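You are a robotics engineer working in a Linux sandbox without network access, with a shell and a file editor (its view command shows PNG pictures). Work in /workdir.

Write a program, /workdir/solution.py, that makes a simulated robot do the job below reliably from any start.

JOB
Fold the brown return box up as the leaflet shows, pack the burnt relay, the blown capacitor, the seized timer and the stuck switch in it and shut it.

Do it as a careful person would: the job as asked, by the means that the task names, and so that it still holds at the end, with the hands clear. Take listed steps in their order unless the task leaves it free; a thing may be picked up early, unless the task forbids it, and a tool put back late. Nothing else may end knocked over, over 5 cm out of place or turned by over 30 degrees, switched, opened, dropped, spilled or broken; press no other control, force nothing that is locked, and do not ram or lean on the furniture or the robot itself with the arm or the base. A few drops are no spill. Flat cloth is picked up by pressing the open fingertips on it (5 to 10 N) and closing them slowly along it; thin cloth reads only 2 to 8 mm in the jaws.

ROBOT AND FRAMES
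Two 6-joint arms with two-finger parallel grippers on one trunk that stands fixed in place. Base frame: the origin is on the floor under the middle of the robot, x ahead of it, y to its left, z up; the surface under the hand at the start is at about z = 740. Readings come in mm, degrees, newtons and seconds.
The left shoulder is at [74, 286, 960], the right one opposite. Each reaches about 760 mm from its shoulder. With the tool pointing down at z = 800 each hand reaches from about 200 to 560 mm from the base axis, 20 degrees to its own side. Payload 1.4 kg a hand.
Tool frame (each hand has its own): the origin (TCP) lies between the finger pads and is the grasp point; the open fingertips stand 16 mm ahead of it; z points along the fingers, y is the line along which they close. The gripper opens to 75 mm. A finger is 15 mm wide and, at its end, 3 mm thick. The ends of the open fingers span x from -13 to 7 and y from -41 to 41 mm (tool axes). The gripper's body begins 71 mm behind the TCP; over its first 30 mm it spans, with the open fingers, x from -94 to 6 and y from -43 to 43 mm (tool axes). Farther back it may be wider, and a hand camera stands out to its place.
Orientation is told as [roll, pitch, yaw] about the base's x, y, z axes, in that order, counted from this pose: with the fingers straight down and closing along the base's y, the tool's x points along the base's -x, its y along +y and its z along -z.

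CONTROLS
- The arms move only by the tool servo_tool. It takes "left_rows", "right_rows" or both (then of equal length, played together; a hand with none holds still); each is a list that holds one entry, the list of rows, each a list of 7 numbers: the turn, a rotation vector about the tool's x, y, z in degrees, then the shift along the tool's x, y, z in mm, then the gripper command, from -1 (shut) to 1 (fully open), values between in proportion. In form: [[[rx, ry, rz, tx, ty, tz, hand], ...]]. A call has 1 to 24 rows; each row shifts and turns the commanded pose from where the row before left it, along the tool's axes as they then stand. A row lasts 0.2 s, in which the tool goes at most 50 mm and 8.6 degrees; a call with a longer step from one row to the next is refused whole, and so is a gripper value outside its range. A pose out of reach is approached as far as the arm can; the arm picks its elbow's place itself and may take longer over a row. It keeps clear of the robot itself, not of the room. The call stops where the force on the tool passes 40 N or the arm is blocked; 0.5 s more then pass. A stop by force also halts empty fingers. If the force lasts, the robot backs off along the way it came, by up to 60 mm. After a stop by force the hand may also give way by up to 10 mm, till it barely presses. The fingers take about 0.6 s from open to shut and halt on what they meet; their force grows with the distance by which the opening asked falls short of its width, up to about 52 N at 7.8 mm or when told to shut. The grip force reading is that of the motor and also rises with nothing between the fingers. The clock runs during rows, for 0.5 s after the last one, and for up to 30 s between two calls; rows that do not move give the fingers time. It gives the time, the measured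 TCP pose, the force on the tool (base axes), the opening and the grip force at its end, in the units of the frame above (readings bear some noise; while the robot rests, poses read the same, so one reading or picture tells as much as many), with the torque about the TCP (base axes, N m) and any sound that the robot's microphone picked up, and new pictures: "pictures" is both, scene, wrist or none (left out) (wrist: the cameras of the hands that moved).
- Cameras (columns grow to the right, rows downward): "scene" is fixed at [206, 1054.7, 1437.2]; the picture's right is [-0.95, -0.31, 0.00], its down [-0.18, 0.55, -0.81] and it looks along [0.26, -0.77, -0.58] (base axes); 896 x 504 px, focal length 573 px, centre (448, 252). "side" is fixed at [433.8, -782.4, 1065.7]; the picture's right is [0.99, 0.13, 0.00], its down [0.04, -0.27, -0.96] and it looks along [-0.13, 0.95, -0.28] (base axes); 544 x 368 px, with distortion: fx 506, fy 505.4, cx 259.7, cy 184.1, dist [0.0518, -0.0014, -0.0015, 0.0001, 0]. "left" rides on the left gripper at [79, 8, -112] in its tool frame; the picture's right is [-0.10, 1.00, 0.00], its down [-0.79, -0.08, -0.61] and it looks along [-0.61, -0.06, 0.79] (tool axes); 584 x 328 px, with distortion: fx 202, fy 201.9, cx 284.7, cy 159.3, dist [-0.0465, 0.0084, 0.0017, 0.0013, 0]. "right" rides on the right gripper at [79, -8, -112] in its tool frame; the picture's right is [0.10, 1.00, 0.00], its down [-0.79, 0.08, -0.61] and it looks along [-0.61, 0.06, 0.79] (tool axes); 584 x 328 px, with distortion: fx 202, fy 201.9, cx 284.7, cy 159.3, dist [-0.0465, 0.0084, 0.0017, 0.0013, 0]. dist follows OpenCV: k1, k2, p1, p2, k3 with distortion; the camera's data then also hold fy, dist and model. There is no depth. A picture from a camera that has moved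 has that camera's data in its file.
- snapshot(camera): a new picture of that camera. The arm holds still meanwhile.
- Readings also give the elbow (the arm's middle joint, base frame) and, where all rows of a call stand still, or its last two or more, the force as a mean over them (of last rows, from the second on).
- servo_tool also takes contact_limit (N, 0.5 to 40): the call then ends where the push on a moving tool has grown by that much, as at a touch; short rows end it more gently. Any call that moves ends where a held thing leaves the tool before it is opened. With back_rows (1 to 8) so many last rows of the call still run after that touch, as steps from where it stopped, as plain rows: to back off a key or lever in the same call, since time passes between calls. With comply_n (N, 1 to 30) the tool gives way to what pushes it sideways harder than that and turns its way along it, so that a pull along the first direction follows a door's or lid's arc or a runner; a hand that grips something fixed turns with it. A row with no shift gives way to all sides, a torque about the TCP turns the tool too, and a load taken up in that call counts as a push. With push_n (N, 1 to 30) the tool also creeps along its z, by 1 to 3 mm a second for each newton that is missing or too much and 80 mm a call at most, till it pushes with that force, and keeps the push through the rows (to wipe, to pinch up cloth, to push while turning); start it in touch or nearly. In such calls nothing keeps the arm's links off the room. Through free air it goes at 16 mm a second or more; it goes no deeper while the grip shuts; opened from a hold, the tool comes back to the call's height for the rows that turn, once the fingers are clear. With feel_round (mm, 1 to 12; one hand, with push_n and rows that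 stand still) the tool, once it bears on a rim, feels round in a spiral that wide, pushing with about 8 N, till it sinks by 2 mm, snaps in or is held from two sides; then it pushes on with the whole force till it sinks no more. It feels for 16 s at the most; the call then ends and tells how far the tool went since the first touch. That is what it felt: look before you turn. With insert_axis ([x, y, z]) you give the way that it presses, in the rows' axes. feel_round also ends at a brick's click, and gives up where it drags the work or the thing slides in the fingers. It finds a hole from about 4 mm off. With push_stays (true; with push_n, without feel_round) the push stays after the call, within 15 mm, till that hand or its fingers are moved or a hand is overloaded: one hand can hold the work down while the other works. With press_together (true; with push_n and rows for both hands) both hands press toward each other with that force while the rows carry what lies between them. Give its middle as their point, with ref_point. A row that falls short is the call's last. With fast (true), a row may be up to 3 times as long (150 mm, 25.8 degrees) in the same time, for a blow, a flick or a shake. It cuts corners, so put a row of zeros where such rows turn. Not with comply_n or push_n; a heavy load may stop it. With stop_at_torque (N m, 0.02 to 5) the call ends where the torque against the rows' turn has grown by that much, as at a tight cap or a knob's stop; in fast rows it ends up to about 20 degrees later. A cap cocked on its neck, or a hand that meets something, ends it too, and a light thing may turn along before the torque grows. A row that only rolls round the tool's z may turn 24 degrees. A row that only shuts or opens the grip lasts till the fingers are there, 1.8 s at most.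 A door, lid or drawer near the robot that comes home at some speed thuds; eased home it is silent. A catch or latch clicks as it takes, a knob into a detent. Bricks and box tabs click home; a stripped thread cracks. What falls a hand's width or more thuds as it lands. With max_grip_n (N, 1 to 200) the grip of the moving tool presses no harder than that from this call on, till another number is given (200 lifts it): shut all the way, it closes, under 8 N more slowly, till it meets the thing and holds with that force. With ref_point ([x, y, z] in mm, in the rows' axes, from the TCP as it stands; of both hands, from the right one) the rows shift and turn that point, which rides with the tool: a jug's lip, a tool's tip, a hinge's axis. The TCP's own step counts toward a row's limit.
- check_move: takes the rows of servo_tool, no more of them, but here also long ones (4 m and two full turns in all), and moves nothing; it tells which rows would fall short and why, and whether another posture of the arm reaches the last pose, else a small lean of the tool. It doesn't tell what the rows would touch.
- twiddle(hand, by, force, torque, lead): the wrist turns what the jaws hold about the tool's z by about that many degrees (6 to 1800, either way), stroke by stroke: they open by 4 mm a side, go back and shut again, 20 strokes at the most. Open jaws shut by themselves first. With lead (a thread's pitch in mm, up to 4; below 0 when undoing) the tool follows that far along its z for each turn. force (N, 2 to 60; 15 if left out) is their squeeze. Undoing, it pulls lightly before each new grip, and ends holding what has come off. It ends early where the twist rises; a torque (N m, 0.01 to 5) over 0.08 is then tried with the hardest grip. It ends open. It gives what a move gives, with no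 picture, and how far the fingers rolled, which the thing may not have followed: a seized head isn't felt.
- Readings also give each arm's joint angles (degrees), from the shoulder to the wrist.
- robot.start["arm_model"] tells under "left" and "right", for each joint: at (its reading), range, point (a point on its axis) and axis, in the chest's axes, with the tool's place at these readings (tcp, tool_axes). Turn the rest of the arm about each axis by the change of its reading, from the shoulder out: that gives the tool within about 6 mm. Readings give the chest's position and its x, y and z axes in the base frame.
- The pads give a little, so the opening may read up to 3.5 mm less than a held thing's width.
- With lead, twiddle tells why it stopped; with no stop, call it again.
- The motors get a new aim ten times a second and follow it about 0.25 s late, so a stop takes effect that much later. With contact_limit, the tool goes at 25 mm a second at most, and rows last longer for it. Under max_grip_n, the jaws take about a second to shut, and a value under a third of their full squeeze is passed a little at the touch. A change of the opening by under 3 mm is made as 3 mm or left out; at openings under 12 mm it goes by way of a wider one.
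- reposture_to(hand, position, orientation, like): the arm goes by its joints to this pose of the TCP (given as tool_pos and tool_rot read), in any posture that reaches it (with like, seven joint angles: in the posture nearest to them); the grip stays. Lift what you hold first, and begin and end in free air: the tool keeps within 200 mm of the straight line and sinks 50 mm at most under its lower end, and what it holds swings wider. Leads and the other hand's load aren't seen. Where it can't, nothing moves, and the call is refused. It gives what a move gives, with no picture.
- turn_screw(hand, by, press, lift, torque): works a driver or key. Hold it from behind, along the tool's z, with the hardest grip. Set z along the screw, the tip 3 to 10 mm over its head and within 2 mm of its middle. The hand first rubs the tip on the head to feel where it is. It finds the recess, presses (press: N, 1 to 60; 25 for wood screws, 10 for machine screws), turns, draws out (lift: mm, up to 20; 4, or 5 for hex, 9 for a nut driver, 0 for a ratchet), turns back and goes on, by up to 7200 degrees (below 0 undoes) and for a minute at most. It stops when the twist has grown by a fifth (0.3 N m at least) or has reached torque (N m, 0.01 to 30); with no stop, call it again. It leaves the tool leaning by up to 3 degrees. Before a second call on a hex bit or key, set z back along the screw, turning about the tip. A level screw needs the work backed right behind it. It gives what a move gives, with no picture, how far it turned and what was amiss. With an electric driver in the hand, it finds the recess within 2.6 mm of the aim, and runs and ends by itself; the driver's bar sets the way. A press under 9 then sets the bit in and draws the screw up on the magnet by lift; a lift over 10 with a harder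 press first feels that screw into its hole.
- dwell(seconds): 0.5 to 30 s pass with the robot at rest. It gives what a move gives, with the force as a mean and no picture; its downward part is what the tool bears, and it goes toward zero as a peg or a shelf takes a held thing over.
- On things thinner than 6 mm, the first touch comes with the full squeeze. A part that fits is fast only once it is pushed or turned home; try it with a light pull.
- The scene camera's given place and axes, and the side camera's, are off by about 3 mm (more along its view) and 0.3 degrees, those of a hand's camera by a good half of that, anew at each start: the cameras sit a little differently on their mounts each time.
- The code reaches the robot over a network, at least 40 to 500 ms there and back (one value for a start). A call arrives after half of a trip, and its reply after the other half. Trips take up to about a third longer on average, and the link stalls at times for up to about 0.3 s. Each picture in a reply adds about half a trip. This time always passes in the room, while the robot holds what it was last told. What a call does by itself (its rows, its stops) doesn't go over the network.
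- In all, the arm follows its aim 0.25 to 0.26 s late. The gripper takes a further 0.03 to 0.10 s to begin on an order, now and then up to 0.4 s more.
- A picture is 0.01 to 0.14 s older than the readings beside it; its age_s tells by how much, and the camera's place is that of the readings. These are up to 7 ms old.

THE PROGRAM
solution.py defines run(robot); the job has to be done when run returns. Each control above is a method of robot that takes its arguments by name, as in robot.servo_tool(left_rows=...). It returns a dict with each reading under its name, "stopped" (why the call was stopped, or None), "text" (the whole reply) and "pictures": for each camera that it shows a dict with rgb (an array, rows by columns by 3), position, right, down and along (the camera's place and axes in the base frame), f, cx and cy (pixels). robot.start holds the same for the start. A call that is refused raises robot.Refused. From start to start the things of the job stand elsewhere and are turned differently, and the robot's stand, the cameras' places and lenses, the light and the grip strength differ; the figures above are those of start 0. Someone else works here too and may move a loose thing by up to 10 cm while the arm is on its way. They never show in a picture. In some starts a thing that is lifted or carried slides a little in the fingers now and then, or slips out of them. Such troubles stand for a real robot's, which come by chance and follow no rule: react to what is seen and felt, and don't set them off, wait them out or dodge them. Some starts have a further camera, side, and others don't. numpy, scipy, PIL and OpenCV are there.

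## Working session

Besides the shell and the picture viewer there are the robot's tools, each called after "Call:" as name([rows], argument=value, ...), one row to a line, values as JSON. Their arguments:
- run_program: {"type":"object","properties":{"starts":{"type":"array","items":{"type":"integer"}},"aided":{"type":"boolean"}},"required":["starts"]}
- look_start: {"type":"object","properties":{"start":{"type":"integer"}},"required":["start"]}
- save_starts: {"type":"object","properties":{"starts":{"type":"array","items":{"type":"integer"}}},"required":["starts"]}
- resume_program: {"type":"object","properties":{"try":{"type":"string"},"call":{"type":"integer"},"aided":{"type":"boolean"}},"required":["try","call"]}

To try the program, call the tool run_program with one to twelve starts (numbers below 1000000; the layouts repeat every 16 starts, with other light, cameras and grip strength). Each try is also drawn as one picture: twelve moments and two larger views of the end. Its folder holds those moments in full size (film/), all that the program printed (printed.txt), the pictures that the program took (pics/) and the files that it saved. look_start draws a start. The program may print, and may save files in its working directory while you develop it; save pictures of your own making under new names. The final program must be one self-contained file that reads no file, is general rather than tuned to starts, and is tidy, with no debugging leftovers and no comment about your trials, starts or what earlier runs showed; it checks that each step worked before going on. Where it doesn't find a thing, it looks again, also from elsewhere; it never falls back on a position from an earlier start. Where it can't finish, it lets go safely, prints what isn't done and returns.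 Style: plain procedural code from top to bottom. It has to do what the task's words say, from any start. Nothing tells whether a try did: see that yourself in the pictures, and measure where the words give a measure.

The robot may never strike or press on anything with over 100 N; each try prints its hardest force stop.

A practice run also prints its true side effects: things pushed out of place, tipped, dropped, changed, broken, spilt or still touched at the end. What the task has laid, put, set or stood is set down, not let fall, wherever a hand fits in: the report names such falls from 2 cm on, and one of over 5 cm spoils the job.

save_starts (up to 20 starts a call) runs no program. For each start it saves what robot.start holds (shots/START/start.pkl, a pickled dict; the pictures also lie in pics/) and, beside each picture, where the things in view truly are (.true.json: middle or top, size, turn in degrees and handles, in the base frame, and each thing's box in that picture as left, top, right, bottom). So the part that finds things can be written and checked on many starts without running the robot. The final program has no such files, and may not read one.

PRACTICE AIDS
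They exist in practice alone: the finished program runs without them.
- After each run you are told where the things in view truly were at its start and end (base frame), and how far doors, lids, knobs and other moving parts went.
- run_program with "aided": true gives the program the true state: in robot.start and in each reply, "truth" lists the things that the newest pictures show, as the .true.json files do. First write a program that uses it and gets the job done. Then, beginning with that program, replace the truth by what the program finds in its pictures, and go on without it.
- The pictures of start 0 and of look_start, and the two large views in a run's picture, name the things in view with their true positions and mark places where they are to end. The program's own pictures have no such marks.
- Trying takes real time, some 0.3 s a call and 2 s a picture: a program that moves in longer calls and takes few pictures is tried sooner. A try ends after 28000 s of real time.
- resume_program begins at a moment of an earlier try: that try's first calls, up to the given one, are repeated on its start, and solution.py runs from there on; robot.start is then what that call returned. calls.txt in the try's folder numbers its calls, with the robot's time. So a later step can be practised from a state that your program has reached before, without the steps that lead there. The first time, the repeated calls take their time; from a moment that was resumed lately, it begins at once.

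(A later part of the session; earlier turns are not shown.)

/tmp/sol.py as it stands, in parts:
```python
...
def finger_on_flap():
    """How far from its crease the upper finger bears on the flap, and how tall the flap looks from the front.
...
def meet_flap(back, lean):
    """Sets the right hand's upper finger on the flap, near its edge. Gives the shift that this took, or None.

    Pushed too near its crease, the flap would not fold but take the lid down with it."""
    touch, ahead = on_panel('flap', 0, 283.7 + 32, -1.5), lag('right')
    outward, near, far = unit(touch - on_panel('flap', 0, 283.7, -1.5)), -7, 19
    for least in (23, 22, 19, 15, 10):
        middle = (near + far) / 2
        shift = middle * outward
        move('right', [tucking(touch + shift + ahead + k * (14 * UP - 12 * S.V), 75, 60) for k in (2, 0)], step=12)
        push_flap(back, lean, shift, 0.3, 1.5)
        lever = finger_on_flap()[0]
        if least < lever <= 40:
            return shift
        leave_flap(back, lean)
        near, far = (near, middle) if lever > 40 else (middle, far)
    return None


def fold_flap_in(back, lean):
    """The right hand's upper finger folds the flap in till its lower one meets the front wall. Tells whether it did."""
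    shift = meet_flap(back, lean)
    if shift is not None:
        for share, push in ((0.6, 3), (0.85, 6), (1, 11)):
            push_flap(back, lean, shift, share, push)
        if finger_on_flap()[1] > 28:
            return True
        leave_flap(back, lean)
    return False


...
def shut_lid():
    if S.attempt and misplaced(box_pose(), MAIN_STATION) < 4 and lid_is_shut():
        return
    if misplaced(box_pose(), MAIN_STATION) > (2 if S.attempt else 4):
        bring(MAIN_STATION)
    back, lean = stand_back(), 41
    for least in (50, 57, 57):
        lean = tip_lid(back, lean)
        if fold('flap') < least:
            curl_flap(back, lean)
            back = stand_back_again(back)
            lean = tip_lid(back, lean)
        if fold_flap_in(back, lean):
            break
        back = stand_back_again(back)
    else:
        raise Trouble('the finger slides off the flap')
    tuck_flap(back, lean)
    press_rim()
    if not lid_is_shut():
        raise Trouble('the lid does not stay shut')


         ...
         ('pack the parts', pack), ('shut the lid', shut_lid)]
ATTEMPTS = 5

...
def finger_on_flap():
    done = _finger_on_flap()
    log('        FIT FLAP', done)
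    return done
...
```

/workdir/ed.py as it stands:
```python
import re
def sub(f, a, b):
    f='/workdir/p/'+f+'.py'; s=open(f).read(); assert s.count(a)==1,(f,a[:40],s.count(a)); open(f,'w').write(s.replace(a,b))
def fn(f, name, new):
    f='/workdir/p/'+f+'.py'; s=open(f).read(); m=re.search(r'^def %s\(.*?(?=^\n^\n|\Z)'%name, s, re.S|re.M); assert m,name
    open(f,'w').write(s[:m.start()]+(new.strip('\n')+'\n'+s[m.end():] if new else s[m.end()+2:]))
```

```bash
cd /workdir; cat x_cap.py; for d in runs/076_start* ; do echo $d; sed -n '/===== 17/,$p' $d/log.txt | grep -i "tip_lid>look\|FINGER\|Trouble\|curl_flap>move_both.*r3\|LEVER\|ON FLAP" | cut -c1-150 | sed 's/[LR][SWFB][ e]*=[-0-9]* //g' | head -24; done 2>&1 | head -120
```

```text
_play_cap = play
def play(*a, **k):
    if S.reply['time_s'] > 1400:
        raise RuntimeError('capped')
    return _play_cap(*a, **k)
runs/076_start225
460     tip_lid>look right TRUE BW=90 LID=70 FL=51 WT=88 FW=89 IW=91 box(386,-169,741,93 t0)
462     tip_lid>look right TRUE BW=88 LID=69 WT=88 FL=51 FW=89 IW=91 box(386,-169,741,93 t0)
465     finger_on_flap>finger_on_flap right TRUE WT=88 BW=88 FL=55 FW=89 IW=91 LID=72 box(386,-169,741,93 t0)
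469     finger_on_flap>finger_on_flap right TRUE WT=88 FW=90 IW=91 BW=86 FL=90 LID=73 box(385,-169,741,92 t0)
runs/076_start227
417     tip_lid>look right TRUE BW=90 LID=69 WT=93 FL=49 FW=89 IW=86 box(390,-166,741,91 t0)
419     tip_lid>look right TRUE BW=90 LID=65 WT=93 FL=49 FW=89 IW=86 box(390,-166,741,91 t0)
422     finger_on_flap>finger_on_flap right TRUE FL=50 WT=93 BW=89 FW=89 IW=86 LID=69 box(390,-166,741,91 t0)
426     finger_on_flap>finger_on_flap right TRUE WT=93 BW=89 FL=51 FW=89 IW=86 LID=70 box(390,-166,741,91 t0)
430     finger_on_flap>finger_on_flap right TRUE BW=90 WT=93 FL=51 FW=89 IW=86 LID=70 box(390,-166,741,91 t0)
434     finger_on_flap>finger_on_flap right TRUE FL=54 WT=93 BW=88 FW=90 IW=86 LID=77 box(391,-165,741,92 t0)
442     tip_lid>look right TRUE BW=88 LID=74 FL=50 WT=93 FW=89 IW=86 box(390,-166,741,93 t0)
444     tip_lid>look right TRUE BW=85 LID=73 WT=93 FL=50 FW=89 IW=86 box(390,-166,741,93 t0)
447     finger_on_flap>finger_on_flap right TRUE WT=93 FL=53 BW=86 FW=89 IW=86 LID=77 box(389,-166,741,93 t0)
451     finger_on_flap>finger_on_flap right TRUE WT=93 BW=86 FL=51 FW=89 IW=86 LID=77 box(390,-165,741,93 t0)
455     finger_on_flap>finger_on_flap right TRUE WT=93 BW=86 FL=52 FW=89 IW=86 LID=77 box(390,-165,741,93 t0)
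459     finger_on_flap>finger_on_flap right TRUE WT=93 BW=86 FL=51 FW=89 IW=86 LID=77 box(390,-165,741,93 t0)
463     finger_on_flap>finger_on_flap right TRUE WT=93 FL=82 FW=90 BW=86 IW=86 LID=78 box(390,-162,741,93 t0)
##### Trouble when trying to shut the lid: the lid does not stay shut.
491     tip_lid>look right TRUE BW=90 LID=74 FL=60 WT=93 FW=89 IW=86 box(396,-164,741,99 t0)
493     tip_lid>look right TRUE BW=85 LID=71 WT=93 FW=89 FL=60 IW=86 box(396,-164,741,99 t0)
496     finger_on_flap>finger_on_flap right TRUE WT=93 BW=85 FW=89 FL=81 IW=86 LID=72 box(396,-162,741,98 t0)
500     finger_on_flap>finger_on_flap right TRUE WT=93 BW=87 FW=90 IW=86 FL=91 LID=70 box(397,-157,741,100 t0)
runs/076_start249
460     tip_lid>look right TRUE LID=47 BW=91 WT=94 FW=89 IW=85 box(392,-162,741,86 t0)
462     tip_lid>look right TRUE LID=56 BW=91 WT=94 FW=89 IW=85 FL=65 box(391,-167,741,87 t0)
464     tip_lid>look right TRUE LID=65 BW=91 WT=94 FL=65 FW=89 IW=85 box(391,-168,741,87 t0)
467     finger_on_flap>finger_on_flap right TRUE WT=94 FW=89 IW=85 LID=66 FL=76 BW=91 box(391,-168,741,87 t0)
471     finger_on_flap>finger_on_flap right TRUE WT=94 FW=90 IW=85 LID=66 FL=99 BW=91 box(391,-170,741,87 t0)
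runs/076_start253
424     tip_lid>look right TRUE BW=90 LID=60 WT=88 FL=48 FW=89 IW=91 box(392,-167,741,85 t0)
427     finger_on_flap>finger_on_flap right TRUE FL=52 BW=90 WT=88 LID=62 FW=89 IW=91 box(392,-167,741,85 t0)
431     finger_on_flap>finger_on_flap right TRUE WT=88 FL=87 BW=90 FW=90 LID=63 IW=91 box(390,-170,741,84 t0)
##### Trouble when trying to shut the lid: the lid does not stay shut.
459     tip_lid>look right TRUE BW=87 LID=80 FL=3 WT=88 FW=89 IW=91 box(391,-161,741,80 t0)
461     tip_lid>look right TRUE BW=85 LID=75 WT=88 FL=3 FW=89 IW=91 box(391,-161,741,80 t0)
463     tip_lid>look right TRUE BW=84 LID=70 WT=88 FW=89 FL=3 IW=91 box(391,-161,741,80 t0)
465 3445/1005 curl_flap>move_both r3 L(-6,58,66) e(1,-1,2) F(0,-0,1) o75 R(0,-95,96) e(-2,-6,4) F(1,-4,2) o0 FL=3 BW=84 WT=88 LID=71 FW=
467 3460/1009 curl_flap>move_both r3 L(-5,50,82) e(12,15,-5) F(-1,7,3) o75 R(1,-50,79) e(-7,-24,-2) F(-1,-7,3) o0 FL=113 BW=79 WT=88 LID=60 IW=
476     tip_lid>look right TRUE BW=85 LID=74 WT=88 FL=59 FW=89 IW=91 box(388,-170,741,81 t0)
478     tip_lid>look right TRUE BW=85 LID=72 WT=88 FL=59 FW=89 IW=91 box(388,-170,741,81 t0)
481     finger_on_flap>finger_on_flap right TRUE BW=85 WT=88 FW=89 IW=91 FL=69 LID=71 box(388,-170,741,81 t0)
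485     finger_on_flap>finger_on_flap right TRUE WT=88 FW=90 BW=84 IW=91 FL=92 LID=71 box(387,-170,741,80 t0)
runs/076_start258
466     tip_lid>look right TRUE BW=90 LID=56 WT=90 FW=89 IW=89 FL=58 box(389,-168,741,91 t0)
468     tip_lid>look right TRUE BW=90 LID=64 WT=90 FL=58 FW=89 IW=89 box(389,-168,741,91 t0)
471     finger_on_flap>finger_on_flap right TRUE WT=90 FL=65 BW=90 FW=89 LID=66 IW=89 box(389,-168,741,91 t0)
475     finger_on_flap>finger_on_flap right TRUE WT=90 FW=90 IW=89 FL=98 BW=90 LID=66 box(388,-170,741,91 t0)
runs/076_start260
455     tip_lid>look right TRUE BW=90 LID=67 WT=90 FW=89 FL=52 IW=89 box(390,-161,741,97 t0)
457     tip_lid>look right TRUE BW=90 LID=64 WT=90 FL=52 FW=89 IW=89 box(390,-163,741,97 t0)
460     finger_on_flap>finger_on_flap right TRUE WT=90 BW=88 FL=68 FW=89 IW=89 LID=68 box(389,-162,741,97 t0)
464     finger_on_flap>finger_on_flap right TRUE WT=90 BW=89 FW=89 FL=67 IW=89 LID=67 box(389,-162,741,97 t0)
468     finger_on_flap>finger_on_flap right TRUE WT=90 FW=90 IW=89 BW=90 FL=101 LID=65 box(389,-163,741,98 t0)
runs/076_start262
508     tip_lid>look right TRUE LID=52 BW=91 WT=86 FW=89 IW=93 FL=60 box(386,-182,741,86 t0)
510     tip_lid>look right TRUE BW=91 LID=64 WT=86 FL=60 FW=89 IW=93 box(386,-184,741,86 t0)
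513     finger_on_flap>finger_on_flap right TRUE WT=86 BW=90 LID=64 FW=89 FL=63 IW=93 box(386,-185,741,86 t0)
517     finger_on_flap>finger_on_flap right TRUE WT=86 FW=90 IW=93 LID=62 FL=96 BW=90 box(383,-191,741,85 t0)
runs/076_start263
518     tip_lid>look right TRUE BW=90 LID=72 FL=49 WT=94 FW=89 IW=86 box(394,-162,741,99 t0)
520     tip_lid>look right TRUE BW=86 LID=71 WT=94 FL=49 FW=89 IW=86 box(394,-162,741,99 t0)
523     finger_on_flap>finger_on_flap right TRUE WT=94 BW=86 FL=56 FW=89 IW=86 LID=76 box(394,-162,741,99 t0)
527     finger_on_flap>finger_on_flap right TRUE WT=94 BW=86 FW=89 FL=54 IW=86 LID=76 box(394,-162,741,99 t0)
531     finger_on_flap>finger_on_flap right TRUE WT=94 FW=90 IW=86 BW=86 FL=90 LID=76 box(392,-158,741,99 t0)
runs/076_start264
472     tip_lid>look right TRUE BW=89 LID=61 WT=89 FW=89 FL=49 IW=90 box(386,-177,741,89 t0)
475     finger_on_flap>finger_on_flap right TRUE BW=89 WT=89 FL=55 LID=63 FW=89 IW=90 box(386,-177,741,89 t0)
479     finger_on_flap>finger_on_flap right TRUE BW=89 WT=89 FL=55 LID=64 FW=89 IW=90 box(386,-177,741,89 t0)
483     finger_on_flap>finger_on_flap right TRUE WT=89 FL=88 BW=89 FW=90 IW=90 LID=63 box(385,-180,741,89 t0)
runs/076_start266
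439     tip_lid>look right TRUE BW=90 LID=64 WT=90 FL=53 FW=89 IW=89 box(387,-169,741,93 t0)
442     finger_on_flap>finger_on_flap right TRUE WT=90 BW=90 FW=89 IW=89 LID=64 FL=54 box(387,-170,741,93 t0)
446     finger_on_flap>finger_on_flap right TRUE WT=90 BW=90 FL=66 FW=89 IW=89 LID=66 box(387,-169,741,93 t0)
450     finger_on_flap>finger_on_flap right TRUE WT=90 FW=90 IW=89 BW=90 FL=101 LID=65 box(386,-170,741,93 t0)
runs/076_start268
481     tip_lid>look right TRUE BW=90 LID=58 WT=91 FW=89 IW=88 FL=59 box(391,-174,741,88 t0)
484     finger_on_flap>finger_on_flap right TRUE WT=91 BW=90 FL=72 LID=60 FW=89 IW=88 box(391,-174,741,88 t0)
488     finger_on_flap>finger_on_flap right TRUE WT=91 FW=90 BW=90 IW=88 FL=94 LID=59 box(390,-175,741,88 t0)
runs/076_start271
461     tip_lid>look right TRUE BW=90 LID=63 WT=89 FW=89 FL=61 IW=90 box(391,-166,741,91 t0)
464     finger_on_flap>finger_on_flap right TRUE WT=89 BW=90 FL=68 FW=89 IW=90 LID=65 box(391,-166,741,91 t0)
468     finger_on_flap>finger_on_flap right TRUE WT=89 FW=90 IW=90 BW=90 FL=97 LID=64 box(389,-168,741,91 t0)
```

```bash
cd /workdir; cat > e14.py <<'E'
from ed import *
sub('e_fold','for least in (23, 22, 19, 15, 10):','for least in (23, 22, 19, 15):')
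sub('e_fold','''        if finger_on_flap()[1] > 28:
            return True
''','''        lever, height = finger_on_flap()
        if lever > 18 and height > 28:
            return True
''')
sub('e_fold','for least in (50, 57, 57):','for least in (53, 57, 57):')
sub('e_fold','ATTEMPTS = 5','ATTEMPTS = 6')
E
PYTHONPATH=/workdir python3 e14.py; python3 build.py out=/tmp/sol.py tries=4; (python3 mock2.py 3 soft > /tmp/m1.txt 2>&1 & python3 mock3.py 3 soft > /tmp/m2.txt 2>&1; wait); tail -n 4 /tmp/m1.txt /tmp/m2.txt | cut -c1-200; python3 build.py final; python3 -m pyflakes solution.py 2>&1 | head; grep -n "truth\|open(\|pickle\|debug\|imwrite\|print(" solution.py; awk 'length>135' solution.py | wc -l
```

```text
2337 lines
==> /tmp/m1.txt <==
   MOCK 387 ['slide', 'rest', 'go', 'move', 'play'] left 1 (0, 'e0 body233 board464', array([35., 59., 33., 73., 86., 34.]), array([467., -27., 905.]))
The box is folded, packed and shut.
0:0/0s 1:0/123s 2:62/55s 3:88/53s 4:114/114s 5:174/114s 6:234/30s 7:249/30s 8:264/30s 9:279/29s 10:294/111s 11:348/14s 12:357/56s 13:386/59s 14:416/46s 15:439/21s 16:449/88s 17:500/53s  real 20
time 1027.5000000000016 calls 527 pics 97 pushes 6

==> /tmp/m2.txt <==
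Trouble when trying to shut the lid: the lid does not stay shut.
The box is folded, packed and shut.
0:0/0s 1:0/142s 2:76/55s 3:102/53s 4:128/114s 5:188/114s 6:248/30s 7:263/30s 8:278/30s 9:293/29s 10:308/111s 11:362/14s 12:371/56s 13:400/59s 14:430/46s 15:453/21s 16:463/88s 17:514/231s  real 22
time 1225.0000000000027 calls 636 pics 118 {'f': 8, 'l': 3, 'loc': 8}
2196 lines
python3.13: No module named pyflakes
2180:            print('Trouble when trying to %s: %s.' % (what, trouble))
2194:        print('The hands could not be drawn back: %s.' % trouble)
2195:    print('Not done: %s.' % ', '.join(step[0] for step in todo) if todo else 'The box is folded, packed and shut.')
0
```

```bash
cd /workdir; cat p/a_arm.py; sed -n 1,220p p/d_parts.py
```

```text
"""Folds the return box as its leaflet shows, packs the four failed parts and shuts it.

Lengths are in mm, angles in degrees, forces in N. Points of the box are told as (u, v, z):
u across it to the right, v from the middle of its floor toward the lid, z up from the table.
"""
import re
from itertools import product
from types import SimpleNamespace

import cv2
import numpy as np
from scipy.spatial.transform import Rotation

TABLE = 740.0
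UP = np.array([0.0, 0.0, 1.0])
HANDS = ('left', 'right')
SIGN = {'left': -1, 'right': 1}
OTHER = {'left': 'right', 'right': 'left'}
DOWN = np.diag([-1.0, 1.0, -1.0])       # tool axes with the fingers straight down
TIP = np.array([0.0, 0.0, 16.0])        # the shut fingertips, in tool axes
STIFFNESS = np.array([80, 80, 80, 10, 10, 10.0])        # of the joints, N m per radian
LIMITS = np.array([[-148, 173], [-88, 118], [2, 175], [-88, 88], [2, 178], [-118, 118.0]])
EASY = LIMITS + np.array([[6, -6], [6, -6], [40, -8], [4, -4], [6, -6], [5, -5]])

BULK = np.array([(x, y * side, z) for side in (-1, 1) for x, y, z in (      # corners of a hand and its camera
    (96, 29, -99), (110, 29, -117), (76, 29, -143), (-96, 45, -71), (6, 45, -71), (6, 45, -130), (-80, 45, -130))])
BALLS = np.array([(4, 50, -3, 43), (4, -50, -3, 43), (-40, 0, -78, 117), (105, 0, -126, 41)])    # its room at the trunk

S = SimpleNamespace()       # all that the program knows at the moment


class Trouble(Exception):
    """A step that could not be done."""


# ---------------------------------------------------------------- geometry

def unit(v):
    v = np.asarray(v, float)
    return v / np.linalg.norm(v, axis=-1, keepdims=True)


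def cos(a):
    return np.cos(np.radians(a))


def sin(a):
    return np.sin(np.radians(a))


def heading(v):
    return np.degrees(np.arctan2(v[1], v[0]))


def way(a):
    return np.array([cos(a), sin(a), 0.0])


def wrap(a, period=360):
    return (a + period / 2) % period - period / 2


def apart(place, others):
    """How far a place is from the nearest of some others, as seen from above."""
    return min([np.linalg.norm((place - other)[:2]) for other in others] + [999])


def turn(axis, a):
    return Rotation.from_rotvec(unit(axis) * np.radians(a)).as_matrix()


def upright(yaw=0, lean=0, toward=(1, 0, 0)):
    """Tool axes with the fingers down and turned by yaw, their tips then swung toward a side."""
    return turn(np.cross(toward, UP), lean) @ turn(UP, yaw) @ DOWN


def shoulder(hand):
    return np.array([60.0, -300.0 * SIGN[hand], TABLE])


def across(hand, place, line, lean=0, toward=None):
    """Tool axes with the jaws closing along a line, the tips swung against it by lean."""
    bearing = heading(place - shoulder(hand))
    yaw = bearing + wrap(heading(line) - 90 - bearing, 180)
    return upright(yaw, lean, -line if toward is None else toward)


# ---------------------------------------------------------------- the arms

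def arm_pose(hand, q):
    """TCP, tool axes, and a point and the axis of each joint, at the joint angles q."""
    s = SIGN[hand]
    points = np.array([[60, 0, 919], [80, 0, 960], [80, 0, 1224], [325, 0, 1284], [365, 0, 1210],
                       [325, 0, 1174.7], [280.8, 0, 1043.7]]) - [0, 300 * s, 0]
    axes = np.array([[0, 0, s], [0, 1, 0], [0, 1, 0], [0, 1, 0], [-s, 0, 0], [0, 0, -s]], float)
    turns = Rotation.from_rotvec(axes * np.radians(q - [0, 0, 90, 90, 90, 0])[:, None]).as_matrix()
    R, t, at, along = np.eye(3), np.zeros(3), [], []
    for point, axis, T in zip(points, axes, turns):
        at.append(R @ point + t)
        along.append(R @ axis)
        R, t = R @ T, t + R @ (point - T @ point)
    return R @ points[6] + t, R @ DOWN, np.array(at), np.array(along)


def joints(hand):
    return np.array(S.reply[hand + '_joint angles'], float)[[0, 1, 3, 4, 5, 6]]


def converge(hand, tcp, R, q):
    """Joint angles near q for a pose, and by how much they miss it."""
    q = np.array(q, float)
    for _ in range(40):
        p, Q, at, along = arm_pose(hand, q)
        miss = np.r_[tcp - p, 200 * Rotation.from_matrix(R @ Q.T).as_rotvec()]
        if np.linalg.norm(miss) < 0.05:
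            break
        J = np.vstack([np.cross(along, p - at).T, 200 * along.T])
        step = np.degrees(np.linalg.solve(J.T @ J + 50 * np.eye(6), J.T @ miss))
        q = np.clip(q + step * min(1, 20 / np.abs(step).max()), *LIMITS.T)
    return q, np.linalg.norm(miss)


def posture(hand, place, R, ref=TIP):
    """Joint angles that put the tool's point ref at a place, and by how much they miss it."""
    bearing = heading(place - shoulder(hand))
    roll = np.clip(wrap(bearing - heading(R[:, 1]) + 90) * SIGN[hand], -110, 110)
    return converge(hand, place - R @ ref, R, [bearing * SIGN[hand], 20, 90, 70, 90, roll])


def reaches(hand, place, R, ref=TIP):
    """Whether the arm takes a pose with ease, clear of the table, of the robot's trunk and of the leaflet's board."""
    x, y, z = (place + (BALLS[:, :3] - ref) @ R.T).T
    beam = np.hypot(np.maximum(x - 120, 0), np.maximum(z - 848, 0)) - BALLS[:, 3]
    column = np.hypot(x[3] - 85, y[3] - shoulder(hand)[1]) - 35
    if (place + (BULK - ref) @ R.T)[:, 2].min() < TABLE + 8 or min(*beam, column) < S.margin:
        return False
    q, miss = posture(hand, np.asarray(place, float), R, ref)
    x, y, z = (S.board[:, None] - arm_pose(hand, q)[2][3:]).T
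    board = np.hypot(np.maximum(x * cos(30) - z * sin(30), 0), np.maximum(y, 0))
    return miss < 0.5 and np.all(q > EASY[:, 0]) and np.all(q < EASY[:, 1]) and board.min() > 70


def swing_to_reach(hand, axis, poses, ref=TIP, most=40):
    """The least turn about an axis that lets the arm reach all the poses."""
    for a in sorted(range(-most, most + 1, 5), key=abs):
        T = turn(axis, a)
        if all(reaches(hand, place, T @ R, ref) for place, R in poses):
            return T
    raise Trouble('the %s hand cannot reach its work' % hand)


def read_pose(hand):
    R = Rotation.from_euler('xyz', S.reply[hand + '_tool_rot'], degrees=True).as_matrix() @ DOWN
    return np.array(S.reply[hand + '_tool_pos'], float), R


def tip(hand, ref=TIP):
    p, R = read_pose(hand)
    return p + R @ ref


def aim(hand, ref=TIP):
    p, R = S.command[hand]
    return p + R @ ref


def force(hand):
    return np.array(S.reply[hand + '_force'], float)


def opening(hand):
    return S.reply[hand + '_opening']


def pad(R, side, gap):
    """The end of the finger that lies toward a side, in tool axes, with the jaws open by gap."""
    return TIP + [0, np.sign(R[:, 1] @ side) * gap / 2, 0]


def to(place, R=None, gap=None, rows=0):
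    """A waypoint; what is None stays as it is."""
    return place, R, gap, rows


def pressing(hand, place, R, F, ref=TIP, gap=None, rows=0):
    """The waypoint that makes the soft arm press with the force F while it rests at a place."""
    q, _ = posture(hand, place, R, ref)
    p0, Q0, at, along = arm_pose(hand, q)
    p, Q, _, _ = arm_pose(hand, q + np.degrees(np.cross(along, place - at) @ F / 1000 / STIFFNESS))
    return to(place + p + Q @ ref - p0 - Q0 @ ref, Q @ Q0.T @ R, gap, rows)


def spread(hand, path, ref, step, swing):
    """Poses of the TCP and openings, one for each row, along the waypoints of the point ref."""
    (p, R), gap = S.command[hand], S.gap[hand]
    poses = []
    for place, Q, new_gap, rows in path:
        start = p + R @ ref
        place = start if place is None else np.asarray(place, float)
        new_gap = gap if new_gap is None else new_gap
        twist = Rotation.from_matrix(R.T @ (R if Q is None else Q)).as_rotvec()
        far, angle = np.linalg.norm(place - start), np.degrees(np.linalg.norm(twist))
        n = int(max(rows - 1, far / step - 0.01, angle / swing, (far + angle) / 48, 0)) + 1
        for k in np.arange(1, n + 1) / n:
            Rk = R @ Rotation.from_rotvec(twist * k).as_matrix()
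            poses.append((start + (place - start) * k - Rk @ ref, Rk, gap + (new_gap - gap) * k))
        p, R, gap = poses[-1]
    return poses


def at_trunk():
    return "robot's body" in S.reply['text']


def command_reached(hand, before, row, shortfall):
    """Sets the command to where the robot left it in a row that fell short by so many mm and degrees."""
    (p, R, _), (q, Q, S.gap[hand]) = before, row
    twist = Rotation.from_matrix(Q.T @ R).as_rotvec()
    back = np.minimum(shortfall / (np.array([np.linalg.norm(p - q), np.degrees(np.linalg.norm(twist))]) + 1e-6), 1)
    S.command[hand] = q + back[0] * (p - q), Q @ Rotation.from_rotvec(back[1] * twist).as_matrix()


def play(plans, **options):
    """Sends the poses of one hand or both as rows. Tells whether they all ran."""
    total = max(map(len, plans.values()))
    for first in range(0, total, 24):
        rows, sent = {}, {}
        for hand, poses in plans.items():
            sent[hand] = [(*S.command[hand], S.gap[hand])] + [
                poses[min(k, len(poses) - 1)] for k in range(first, min(first + 24, total))]
            rows[hand + '_rows'] = [[
                [float(x) for x in (*np.degrees(Rotation.from_matrix(R.T @ Q).as_rotvec()), *(R.T @ (q - p)),
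                                    np.clip(gap / 37.5 - 1, -1, 1))]
                for (p, R, _), (q, Q, gap) in zip(sent[hand], sent[hand][1:])]]
        S.reply = S.robot.servo_tool(**rows, **options)
        S.clicks += S.reply['text'].count('click')
        S.margin = min(S.margin + 4 * at_trunk(), 32)
        short = re.search(r'(left|right) hand out of reach.*?row (\d+).*?short by ([\d.]+) mm and ([\d.]+)', S.reply['text'])
        for hand in plans:
            last = int(short[2]) if short else len(sent[hand]) - 1
            shortfall = short.group(3, 4) if short and short[1] == hand else (0, 0)
            command_reached(hand, *sent[hand][last - 1:last + 1], np.array(shortfall, float))
        if S.reply['stopped']:
            S.command = {hand: read_pose(hand) for hand in HANDS}
            for hand in S.pinned.keys() - plans.keys():
                move(hand, [pressing(hand, tip(hand), *S.pinned[hand][1:])], step=12)
        if S.reply['stopped'] or short:
            return False
    return True


def move(hand, path, ref=TIP, step=25, swing=8, **options):
    return play({hand: spread(hand, path, ref, step, swing)}, **options)


def lifted(hand, place, R, ref, clear):
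    """A place raised to a clear height, and drawn in as far as the arm needs there; and the joint angles."""
    place = place + UP * max(0, TABLE + clear - place[2])
    for _ in range(8):
        q, miss = posture(hand, place, R, ref)
        if miss < 1 and q[2] > 30:
            break
        place = place + 15 * unit((shoulder(hand) - place) * [1, 1, 0])
    return place, q, miss


def route(hand, place, R, gap=None, ref=TIP, clear=100):
    """Waypoints up to a clear height, over by the joints, and down to a place."""
    start, Q = aim(hand, ref), S.command[hand][1]
    if np.linalg.norm((start - place)[:2]) < 30 and np.trace(Q.T @ R) > 2.8:
        return [to(place, R, gap)]
    if hand == 'left' and fold('back wall') > 25 and min(start[1], place[1]) < 120:
        clear = max(clear, 190)     # over the raised lid
    a, qa, miss = lifted(hand, start, Q, ref, clear)
    if miss > 2:
        a, qa = start, joints(hand)
    b, qb, miss = lifted(hand, place, R, ref, clear)
    if miss > 2:
        raise Trouble('the %s hand cannot reach its work' % hand)
    path = [to(a)] if a[2] > start[2] + 1 else []
    n = int(np.abs(qb - qa).max() / 7) + 1
    for k in range(1, n):
        p, Q, _, _ = arm_pose(hand, qa + (qb - qa) * k / n)
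        p = p + Q @ ref
        path.append(to([p[0], p[1], np.clip(p[2], min(a[2], b[2]), max(a[2], b[2]) + 30)], Q))
    return path + [to(b, R, gap)] + ([to(place)] if np.linalg.norm(b - place) > 1 else [])


def go(hand, place, R, gap=None, ref=TIP, clear=100):
    """Takes a hand through free air to a place."""
    for _ in range(2):
        move(hand, route(hand, place, R, gap, ref, clear), ref, step=40, swing=8.4)
        if np.linalg.norm(tip(hand, ref) - place) < 25:
            return
        if np.linalg.norm(lag(hand, ref)) > 22:
            S.command[hand] = read_pose(hand)
        if at_trunk():
            move(hand, [to(tip(hand) + [60, 0, 10])])
        elif 'other arm' in S.reply['text']:
            move(hand, [to(tip(hand) + [-15, -70 * SIGN[hand], 0])])
    raise Trouble('the %s hand was stopped on its way' % hand)


def go_both(left, right, clear=100):
    """Takes both hands through free air, each to its (place, axes, opening)."""
    goals = dict(zip(HANDS, (left, right)))
    play({hand: spread(hand, route(hand, *goal, clear=clear), TIP, 40, 8.4) for hand, goal in goals.items()})
    for hand in sorted(HANDS, key=lambda hand: hand + ' hand out of reach' in S.reply['text']):
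        if np.linalg.norm(tip(hand) - goals[hand][0]) > 25:
            go(hand, *goals[hand], clear=clear)


def lag(hand, ref=TIP):
    """How far the command is ahead of where the hand has got to."""
    return aim(hand, ref) - tip(hand, ref)


def settle(hand, place, ref=TIP):
    """Makes up for what a hand in free air falls short of a place."""
    if np.linalg.norm(place - tip(hand, ref)) > 2.5:
        move(hand, [to(place + lag(hand, ref))], ref, step=15)


def grip(hand, newtons):
    move(hand, [to(None, gap=0)], max_grip_n=newtons)
    return opening(hand)


def release(hand, gap, away):
    """Opens the jaws where the hand is and draws it away."""
    move(hand, [to(None, gap=gap), to(tip(hand) + away)], step=20)


def resting(hand):
    """A place, axes and opening that keep a hand out of the way and out of the pictures."""
    return np.array([215.0, -420.0 * SIGN[hand], TABLE + 190]), upright(-35 * SIGN[hand]), 0


def rest(hand):
    if np.linalg.norm(tip(hand) - resting(hand)[0]) > 40:
        go(hand, *resting(hand), clear=150)


def pin(hand, place, R, push=14, shove=0):
    """Holds the card down with the shut fingers, which stand over the place. That also tells the table's height."""
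    ahead, F = lag(hand) * [1, 1, 0], shove - push * UP
    S.pinned[hand] = place, R, F
    if not move(hand, [to(place + ahead + 15 * UP), to(place + ahead - 3 * UP), pressing(hand, place + ahead, R, F)], step=12):
        raise Trouble('the %s hand could not hold the card down' % hand)
    if tip(hand)[2] < TABLE + 16:
        S.offset[hand][2] = tip(hand)[2] - TABLE - 2.5


def unpin(hand):
    if hand in S.pinned:
        place, R, _ = S.pinned.pop(hand)
        move(hand, [to(tip(hand) - 5 * UP, R), to(place + 100 * UP)])


# ---------------------------------------------------------------- moving the parts

GRASP = np.array([-4.0, 0.0, 6.0])      # the point of the tool that goes to a part's middle
THINNEST = 12       # the least that the jaws read with a part in them
PARKING = [np.array([x, y, TABLE]) for x in (621, 546) for y in (-335, -262)]
HANDOVER = [np.array([x, y, TABLE]) for x in (450, 380, 310, 510) for y in (-100, -170, -30)]
FLAT_STATION = (400, -10, 0)        # x, y and heading for the sides and ears
MAIN_STATION = (388, -170, 90)      # for the front wall, the flap, packing and shutting
WING_STATIONS = {'right': (310, -30, 0), 'left': (318, -66, 18)}


def off_blank(place, pose):
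    """How far a place is from the flat blank when that lies at x, y and heading."""
    x, y, a = np.moveaxis(np.asarray(pose, float), -1, 0)
    u = np.abs((place[0] - x) * sin(a) - (place[1] - y) * cos(a))
    v = (place[0] - x) * cos(a) + (place[1] - y) * sin(a)
    return np.min([np.hypot(np.maximum(u - half, 0), np.maximum(np.maximum(low - v, v - high), 0))
                   for half, low, high in ((141, -137, 134), (129, 134, 268), (88, -186, 324))], 0)


def box_pose():
    return np.array([*S.origin[:2], S.heading])


def room_at(place):
    return off_blank(place, box_pose()) > 40


def survey():
    """Rough places of the parts, seen from the next pair of lookouts."""
    S.surveys += 1
    go_both(*(lookout(hand, (S.surveys - 1) % 3) for hand in HANDS), clear=200)
    views = [upright_view(take_view(hand)) for hand in HANDS] + [take_view('scene')]
    rest('left')
    return spot_parts(views, -365 if S.surveys < 3 else -480)


def make_room(hand):
    if hand == 'left' or tip('left')[1] < 300:
        rest(OTHER[hand])


def inspect(place):
    """The parts round a place as a hand's camera shows them from close by, the nearest first."""
    hand = 'right' if apart(place, [shoulder('right')]) < max(665, apart(place, [shoulder('left')])) else 'left'
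    out = (place - shoulder(hand)) * [1, 1, 0]
    spot = shoulder(hand) + unit(out) * np.clip(np.linalg.norm(out), 190, 560) + 95 * UP
    for shift, lean in product((0, 30, 60), (5, -10, 20, -25, 35)):
        R = upright(heading(out), lean, out)
        if reaches(hand, spot + [shift, 0, 0], R):
            break
    make_room(hand)
    go(hand, spot + [shift, 0, 0], R, 75)
    return parts_near(take_view(hand), place)


def comb():
    """Goes over the table with close looks, for parts that hide their labels. Gives the first new places."""
    for x, y in ((335, -265), (335, -50), (550, -50), (550, -265), (335, 160), (500, 160)):
        places = [part.place for part in inspect(np.array([x, y, TABLE])) if apart(part.place, S.parked) > 45]
        if places:
            return places
    return []


def hover(hand, part, R, ref, enough):
    """Brings the open hand over a part, till its camera shows that near enough to the aim. Tells whether to go on.

    The trunk may hide the part from there, so at every third miss the look from farther off has to do."""
    for _ in range(3):
        go(hand, part.place + (55 + 37 * abs(R[2, 1])) * UP, R, 75, ref, 70)
        seen = parts_near(take_view(hand), part.place, 80)
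        off = apart(part.place, [other.place for other in seen])
        if off > 55 or off > 28 and seen[0].name != part.name:
            S.missed.append(R)
            return len(S.missed) % 3 == 0
        part.place, part.yaw = seen[0].place, seen[0].yaw
        if off < enough:
            return True
    return False


def choose_grip(part, goals, others):
    """A hand, tool axes and opening to take a part with, and the first goal that it can be set down at."""
    picks = []
    for hand, quarter, pitch in product(HANDS, (0, 180, 90, 270), range(-25, 46, 5)):
        yaw, gap = part.yaw + quarter, min(part.size[quarter % 180 == 0] + 28, 75)
        R = upright(yaw, pitch, way(yaw))
        corners = np.vstack([BULK - GRASP, [(0, side * (gap / 2 + 6), 10) for side in (-1, 1)]]) @ R.T
        room = min(apart(part.place + corner, others) for corner in corners if corner[2] < 22)
        if all(reaches(hand, part.place + z * UP, R, GRASP) for z in (12, 62)):
            misses = sum(np.trace(Q.T @ R) > 2.6 for Q in S.missed)
            cost = abs(pitch - 15) + 25 * (quarter % 180 > 0) + 6 * max(38 - room, 0) + 15 * misses
            picks.append((cost, hand, R, gap, pitch))
    for place, yaw, steepest in goals:
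        for _, hand, R, gap, pitch in sorted(picks, key=lambda pick: pick[0]):
            Q = upright(yaw, pitch, way(yaw))
            if pitch <= steepest and all(reaches(hand, place + z * UP, Q, GRASP) for z in (12, 62)):
                return hand, R, gap, place, Q
    return None


def draw_into_reach(part, others):
    """Presses the fingertips on a part that lies where it cannot be gripped, and draws it over the table."""
    hand = min(HANDS, key=lambda hand: apart(part.place, [shoulder(hand)]))
    out, top = part.place - shoulder(hand), PART_TOP * UP
    axes = [upright(heading(out) + roll * SIGN[hand], lean, out)
            for lean in (0, -15, 15, -30, 30, -40, 40, 45, 50, 55, 60) for roll in (0, 90)]
    axes += [upright(0, lean, (-1, 0, 0)) for lean in (20, 30, 40)]
    axes = [R for R in axes if all(reaches(hand, part.place + z * UP, R) for z in (15, 55))]
    pulls = [r * way(a) for r in (50, 80, 110) for a in range(0, 360, 15)]
    pulls = [pull for pull in pulls if axes and reaches(hand, part.place + pull + top, axes[0]) and all(
        room_at(part.place + k * pull) and apart(part.place + k * pull, others) > 55 for k in (0.5, 1))]
    if not pulls:
        raise Trouble('the %s is out of reach' % part.name)
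    R, pull = axes[0], min(pulls, key=lambda pull: apart(part.place + pull, HANDOVER))
    rest(OTHER[hand])
    if hover(hand, part, R, TIP, 15):
        S.spots.append(part.place)
        S.missed.append(R)
        starts = [part.place - behind * unit(pull) for behind in (8, 16, 24)[:1 + (len(S.missed) - 1) % 3]]
        start = [part.place, *(place for place in starts if reaches(hand, place + 15 * UP, R))][-1]
        start = start + top + lag(hand) * [1, 1, 0]
        move(hand, [to(None, gap=0), to(start + 12 * UP, rows=4), to(start - 4 * UP), pressing(hand, start, R, -4 * UP)], step=10)
        move(hand, [pressing(hand, start + k * pull, R, 2 * unit(pull) - 4 * UP) for k in (0, 0.5, 1)], step=12)
        part.place = tip(hand) * [1, 1, 0] + TABLE * UP
        move(hand, [to(tip(hand), R), to(tip(hand) + 60 * UP)])


def take_part(part, goals, others):
    """Picks a part up. Gives the hand and where to put it, or None if it is no longer or not yet held."""
    relays = [(place, heading(place - shoulder(hand)), 45) for hand in HANDS[::-1] for place in HANDOVER
              if apart(place, others + [part.place]) > 75 and room_at(place)]
    choice = choose_grip(part, goals + relays, others)
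    if not choice:
        return draw_into_reach(part, others)
    hand, R, gap, goal, Q = choice
    make_room(hand)
    before, found = part.yaw, hover(hand, part, R, GRASP, 28)
    twist = wrap(part.yaw - before, 180 if part.name in PARTS else 90)
    if not found or abs(twist) > 20:
        return None
    R, ahead = turn(UP, twist) @ R, lag(hand, GRASP) * [1, 1, 0]
    move(hand, [to(part.place + ahead + 50 * UP, R, gap), to(part.place + ahead + 26 * UP),
                to(part.place + ahead + 6 * UP, rows=4)], GRASP, step=15)
    S.level = tip(hand, GRASP)[2] - TABLE
    settle(hand, part.place + S.level * UP, GRASP)
    widest = gap - 16 if len(S.missed) < 2 and gap < 75 else 75
    if THINNEST < grip(hand, 20) < widest and S.level < 27:
        S.carrying, S.missed = (hand, part.place, R), []
        if carry(hand, part.place + (S.level + 40) * UP, R, 0):
            return hand, goal, Q
    S.missed.append(R)
    release(hand, 75, 45 * UP)
    return None


def carry(hand, place, R, clear):
    """Takes the held part to a place. If it slips out, notes where it is to be looked for and tells so."""
    for _ in range(3):
        if not move(hand, route(hand, place, R, None, GRASP, clear), GRASP, step=25):
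            move(hand, [to(None, rows=14)])     # empty jaws are slow to shut
        if opening(hand) < THINNEST:
            S.carrying = None
            S.spots.append(tip(hand, GRASP) * [1, 1, 0] + TABLE * UP)
            return False
        if np.linalg.norm(tip(hand, GRASP) - place) < 25:
            return True
    raise Trouble('the %s hand was stopped on its way' % hand)


def put_down(hand, place, R, clear):
    """Sets the held part down and lets it go. Tells whether it was held till then."""
    if not carry(hand, place + (S.level + 25) * UP, R, S.level + clear):
        return False
    move(hand, [to(place + lag(hand, GRASP) * [1, 1, 0] + (S.level - 12) * UP)], GRASP, step=7)
    S.carrying = None
    release(hand, np.clip(opening(hand) + 16, 35, 75), 60 * UP)
    return True


def park_parts():
    """Moves the parts out of the way, as far as there is room for them."""
    for _ in range(40):
        if len(S.parked) == len(PARTS):
            break
        S.spots = [spot for spot in S.spots if apart(spot, S.parked) > 45]
        if not S.spots:
            S.spots = (comb() if S.surveys % 2 else []) + survey()
            continue
        S.spots.sort(key=lambda spot: (apart(spot, PARKING) > 70, off_blank(spot, FLAT_STATION), spot[0]))
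        seen = [part for part in inspect(S.spots.pop(0)) if apart(part.place, S.parked) > 45]
        if not seen:
            continue
        part = seen[0]
        S.spots = [other.place for other in seen[1:]] + [
            spot for spot in S.spots if apart(spot, [other.place for other in seen]) > 45]
        others = S.spots + S.parked
        free = [place for place in PARKING if apart(place, others) > 58 and room_at(place)]
        if not free:
            S.spots.append(part.place)
            return
        taken = take_part(part, [(free[0], 0, 45)], others)
        if not taken:
            S.spots.append(part.place)
        elif put_down(*taken, 44):
            (S.parked if taken[1] is free[0] else S.spots).append(taken[1])
    if len(S.parked) < len(PARTS):
        raise Trouble('only %d of the parts could be put aside' % len(S.parked))
    S.spots = []


# ---------------------------------------------------------------- pushing the flat blank into place

MIDDLE, SPREAD = 65, 185        # v of the blank's centre of friction, and the radius at which that friction acts
OUTLINE = np.array([(side * u, v) for side in (-1, 1) for u, v in (
    (88, -186), (135, -132), (141, 0), (137, 128), (129, 190), (129, 260), (70, 324))], float)
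```

```bash
cd /workdir; cp -r p p_bak_2005; cp solution.py sol_C.py; tail -n 5 solution.py
```

```text
        for hand in HANDS:
            rest(hand)
    except (Trouble, robot.Refused) as trouble:
        print('The hands could not be drawn back: %s.' % trouble)
    print('Not done: %s.' % ', '.join(step[0] for step in todo) if todo else 'The box is folded, packed and shut.')
```

Call:
run_program(starts=[288,289,290,291,292,293,294,295,296,297,299,302])

```text
start 288: the program ran to its end; ended at 898 s after 464 calls; force stops 0; side effects: none; picture: runs/077_start288/film.png
truly, at the start (base frame, mm): brown return box middle [341.0, 112.0, 741.0], turned -86.0 degrees; burnt relay middle [310.0, -73.0, 750.0], turned 96.0 degrees; brown return box inside top [342.0, 112.0, 743.0], turned -86.0 degrees; blown capacitor middle [442.0, -248.0, 750.0], turned -79.0 degrees; seized timer middle [530.0, -114.0, 751.0], turned 115.0 degrees; stuck switch middle [207.0, -96.0, 750.0], turned -111.0 degrees; brown return box front wall middle [235.0, 105.0, 741.0], turned to -0.0 degrees (shut 90.0, open 0.0); brown return box right side middle [348.0, -4.0, 741.0], turned to 0.0 degrees (shut 90.0, open 0.0); brown return box wall top middle [207.0, 104.0, 741.0], turned to -0.0 degrees (shut 90.0, open 0.0); brown return box right front ear middle [241.0, -11.0, 741.0], turned to -0.0 degrees (shut 90.0, open 0.0); brown return box inner wall middle [179.0, 102.0, 741.0], turned to 0.0 degrees (shut 90.0, open 0.0); brown return box back wall middle [447.0, 119.0, 741.0], turned to -0.0 degrees (shut 90.0, open 0.0); brown return box left side middle [333.0, 228.0, 741.0], turned to 0.0 degrees (shut 90.0, open 0.0); brown return box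 left front ear middle [226.0, 221.0, 741.0], turned to -0.0 degrees (shut 90.0, open 0.0); brown return box right back ear middle [454.0, 3.0, 741.0], turned to 0.0 degrees (shut 90.0, open 0.0); brown return box left back ear middle [439.0, 234.0, 741.0], turned to 0.0 degrees (shut 90.0, open 0.0)
truly, at the end (base frame, mm): brown return box middle [394.0, -186.0, 741.0], turned 9.0 degrees; burnt relay middle [347.0, -162.0, 753.0], turned 10.0 degrees; brown return box inside top [394.0, -184.0, 743.0], turned 9.0 degrees; blown capacitor middle [432.0, -212.0, 753.0], turned -172.0 degrees; seized timer middle [425.0, -154.0, 754.0], turned 9.0 degrees; stuck switch middle [351.0, -225.0, 753.0], turned -170.0 degrees; brown return box left front ear middle [345.0, -273.0, 766.0], turned to 89.6 degrees (shut 90.0, open 0.0); brown return box wall top middle [406.0, -264.0, 790.0], turned to 93.5 degrees (shut 90.0, open 0.0); brown return box left side middle [304.0, -200.0, 766.0], turned to 89.8 degrees (shut 90.0, open 0.0); brown return box left lid wing middle [309.0, -194.0, 769.0], turned to 94.3 degrees (shut 90.0, open 0.0); brown return box front wall middle [407.0, -267.0, 766.0], turned to 89.4 degrees (shut 90.0, open 0.0); brown return box inner wall middle [406.0, -260.0, 766.0], turned to 85.7 degrees (shut 90.0, open 0.0); brown return box lid flap middle [405.0, -255.0, 765.0], turned to 85.1 degrees (shut 90.0, open 0.0); brown return box lid middle [393.0, -179.0, 788.0], turned to 94.6 degrees (shut 90.0, open 0.0); brown return box right front ear middle [468.0, -254.0, 766.0], turned to 89.6 degrees (shut 90.0, open 0.0); brown return box left back ear middle [319.0, -118.0, 766.0], turned to 89.4 degrees (shut 90.0, open 0.0)
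truly, parts that move: brown return box front wall turns from 90 (shut) to 0 (open) degrees: -0 at the start, -0 to 90.6 on the way, 89.4 at the end; brown return box right side turns from 90 (shut) to 0 (open) degrees: 0 at the start, -0.1 to 161.7 on the way, 90.4 at the end; brown return box wall top turns from 90 (shut) to 0 (open) degrees: -0 at the start, -0.1 to 98.4 on the way, 93.5 at the end; brown return box right front ear turns from 90 (shut) to 0 (open) degrees: -0 at the start, -78.9 to 166.8 on the way, 89.6 at the end; brown return box inner wall turns from 90 (shut) to 0 (open) degrees: 0 at the start, 0 to 103.8 on the way, 85.7 at the end; brown return box back wall turns from 90 (shut) to 0 (open) degrees: -0 at the start, -0 to 90.5 on the way, 87.6 at the end; brown return box left side turns from 90 (shut) to 0 (open) degrees: 0 at the start, 0 to 161.9 on the way, 89.8 at the end; brown return box left front ear turns from 90 (shut) to 0 (open) degrees: -0 at the start, -78.9 to 168.6 on the way, 89.6 at the end
The box is folded, packed and shut.

start 289: the program ran to its end; ended at 1065 s after 528 calls; force stops 1, the hardest at 40 N; side effects: none; picture: runs/077_start289/film.png
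truly, at the start (base frame, mm): brown return box middle [501.0, 103.0, 741.0], turned 3.0 degrees; burnt relay middle [472.0, -161.0, 750.0], turned 86.0 degrees; brown return box inside top [501.0, 104.0, 743.0], turned 3.0 degrees; blown capacitor middle [412.0, -331.0, 750.0], turned -109.0 degrees; seized timer middle [698.0, -195.0, 751.0], turned 71.0 degrees; stuck switch middle [430.0, -251.0, 750.0], turned 54.0 degrees; brown return box left side middle [385.0, 97.0, 741.0], turned to 0.0 degrees (shut 90.0, open 0.0); brown return box left back ear middle [381.0, 203.0, 741.0], turned to 0.0 degrees (shut 90.0, open 0.0); brown return box left front ear middle [390.0, -10.0, 741.0], turned to -0.0 degrees (shut 90.0, open 0.0); brown return box back wall middle [496.0, 209.0, 741.0], turned to -0.0 degrees (shut 90.0, open 0.0); brown return box left lid wing middle [386.0, 308.0, 741.0], turned to 0.0 degrees (shut 90.0, open 0.0); brown return box front wall middle [506.0, -3.0, 741.0], turned to -0.0 degrees (shut 90.0, open 0.0); brown return box wall top middle [507.0, -31.0, 741.0], turned to -0.0 degrees (shut 90.0, open 0.0); brown return box inner wall middle [509.0, -59.0, 741.0], turned to 0.0 degrees (shut 90.0, open 0.0); brown return box lid middle [492.0, 310.0, 741.0], turned to 0.0 degrees (shut 90.0, open 0.0); brown return box right side middle [617.0, 108.0, 741.0], turned to 0.0 degrees (shut 90.0, open 0.0)
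truly, at the end (base frame, mm): brown return box middle [384.0, -180.0, 741.0], turned 4.0 degrees; burnt relay middle [344.0, -147.0, 753.0], turned 5.0 degrees; brown return box inside top [384.0, -178.0, 743.0], turned 4.0 degrees; blown capacitor middle [421.0, -206.0, 753.0], turned -86.0 degrees; seized timer middle [413.0, -142.0, 754.0], turned 4.0 degrees; stuck switch middle [349.0, -211.0, 753.0], turned 5.0 degrees; brown return box left front ear middle [328.0, -263.0, 766.0], turned to 89.6 degrees (shut 90.0, open 0.0); brown return box wall top middle [390.0, -259.0, 791.0], turned to 89.5 degrees (shut 90.0, open 0.0); brown return box front wall middle [390.0, -262.0, 766.0], turned to 89.4 degrees (shut 90.0, open 0.0); brown return box inner wall middle [389.0, -255.0, 766.0], turned to 89.7 degrees (shut 90.0, open 0.0); brown return box lid flap middle [389.0, -250.0, 764.0], turned to 84.8 degrees (shut 90.0, open 0.0); brown return box left side middle [293.0, -187.0, 766.0], turned to 90.8 degrees (shut 90.0, open 0.0); brown return box left lid wing middle [298.0, -182.0, 768.0], turned to 93.3 degrees (shut 90.0, open 0.0); brown return box lid middle [384.0, -173.0, 787.0], turned to 94.9 degrees (shut 90.0, open 0.0); brown return box right front ear middle [452.0, -254.0, 766.0], turned to 89.6 degrees (shut 90.0, open 0.0); brown return box left back ear middle [315.0, -106.0, 766.0], turned to 89.5 degrees (shut 90.0, open 0.0)
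truly, parts that move: brown return box left side turns from 90 (shut) to 0 (open) degrees: 0 at the start, 0 to 160.7 on the way, 90.8 at the end; brown return box left back ear turns from 90 (shut) to 0 (open) degrees: 0 at the start, -77.2 to 172 on the way, 89.5 at the end; brown return box left front ear turns from 90 (shut) to 0 (open) degrees: -0 at the start, -77.2 to 168.6 on the way, 89.6 at the end; brown return box back wall turns from 90 (shut) to 0 (open) degrees: -0 at the start, -0 to 90.5 on the way, 87.6 at the end; brown return box left lid wing turns from 90 (shut) to 0 (open) degrees: 0 at the start, 0 to 172 on the way, 93.3 at the end; brown return box front wall turns from 90 (shut) to 0 (open) degrees: -0 at the start, -0.1 to 90.6 on the way, 89.4 at the end; brown return box wall top turns from 90 (shut) to 0 (open) degrees: -0 at the start, -0.1 to 98.4 on the way, 89.5 at the end; brown return box inner wall turns from 90 (shut) to 0 (open) degrees: 0 at the start, 0 to 102.8 on the way, 89.7 at the end
Trouble when trying to fold in the left front ear: the left front ear does not stay in.
The box is folded, packed and shut.

start 290: the program ran to its end; ended at 928 s after 455 calls; force stops 0; side effects: none; picture: runs/077_start290/film.png
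truly, at the start (base frame, mm): brown return box middle [365.0, 168.0, 741.0], turned -93.0 degrees; burnt relay middle [273.0, -108.0, 750.0], turned -148.0 degrees; brown return box inside top [366.0, 168.0, 743.0], turned -93.0 degrees; blown capacitor middle [329.0, -195.0, 750.0], turned -169.0 degrees; seized timer middle [500.0, -142.0, 751.0], turned 125.0 degrees; stuck switch middle [399.0, -243.0, 750.0], turned 108.0 degrees; brown return box right front ear middle [252.0, 57.0, 741.0], turned to -0.0 degrees (shut 90.0, open 0.0); brown return box right side middle [359.0, 52.0, 741.0], turned to 0.0 degrees (shut 90.0, open 0.0); brown return box front wall middle [258.0, 173.0, 741.0], turned to -0.0 degrees (shut 90.0, open 0.0); brown return box wall top middle [231.0, 174.0, 741.0], turned to -0.0 degrees (shut 90.0, open 0.0); brown return box inner wall middle [203.0, 175.0, 741.0], turned to 0.0 degrees (shut 90.0, open 0.0); brown return box right back ear middle [465.0, 47.0, 741.0], turned to 0.0 degrees (shut 90.0, open 0.0); brown return box left front ear middle [263.0, 289.0, 741.0], turned to -0.0 degrees (shut 90.0, open 0.0); brown return box back wall middle [471.0, 163.0, 741.0], turned to -0.0 degrees (shut 90.0, open 0.0); brown return box left side middle [370.0, 284.0, 741.0], turned to 0.0 degrees (shut 90.0, open 0.0); brown return box left back ear middle [476.0, 279.0, 741.0], turned to 0.0 degrees (shut 90.0, open 0.0)
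truly, at the end (base frame, mm): brown return box middle [389.0, -178.0, 741.0], turned -1.0 degrees; burnt relay middle [347.0, -145.0, 753.0], turned -89.0 degrees; brown return box inside top [389.0, -177.0, 743.0], turned -1.0 degrees; blown capacitor middle [348.0, -208.0, 753.0], turned 180.0 degrees; seized timer middle [420.0, -144.0, 754.0], turned 0.0 degrees; stuck switch middle [421.0, -207.0, 753.0], turned 180.0 degrees; brown return box left front ear middle [326.0, -256.0, 766.0], turned to 89.6 degrees (shut 90.0, open 0.0); brown return box wall top middle [388.0, -257.0, 791.0], turned to 88.9 degrees (shut 90.0, open 0.0); brown return box front wall middle [388.0, -260.0, 766.0], turned to 89.4 degrees (shut 90.0, open 0.0); brown return box inner wall middle [388.0, -253.0, 767.0], turned to 90.2 degrees (shut 90.0, open 0.0); brown return box lid flap middle [388.0, -249.0, 764.0], turned to 86.7 degrees (shut 90.0, open 0.0); brown return box left side middle [297.0, -177.0, 766.0], turned to 89.5 degrees (shut 90.0, open 0.0); brown return box left lid wing middle [303.0, -174.0, 768.0], turned to 93.1 degrees (shut 90.0, open 0.0); brown return box right front ear middle [450.0, -257.0, 766.0], turned to 89.6 degrees (shut 90.0, open 0.0); brown return box lid middle [389.0, -173.0, 787.0], turned to 93.3 degrees (shut 90.0, open 0.0); brown return box left back ear middle [325.0, -99.0, 766.0], turned to 89.5 degrees (shut 90.0, open 0.0)
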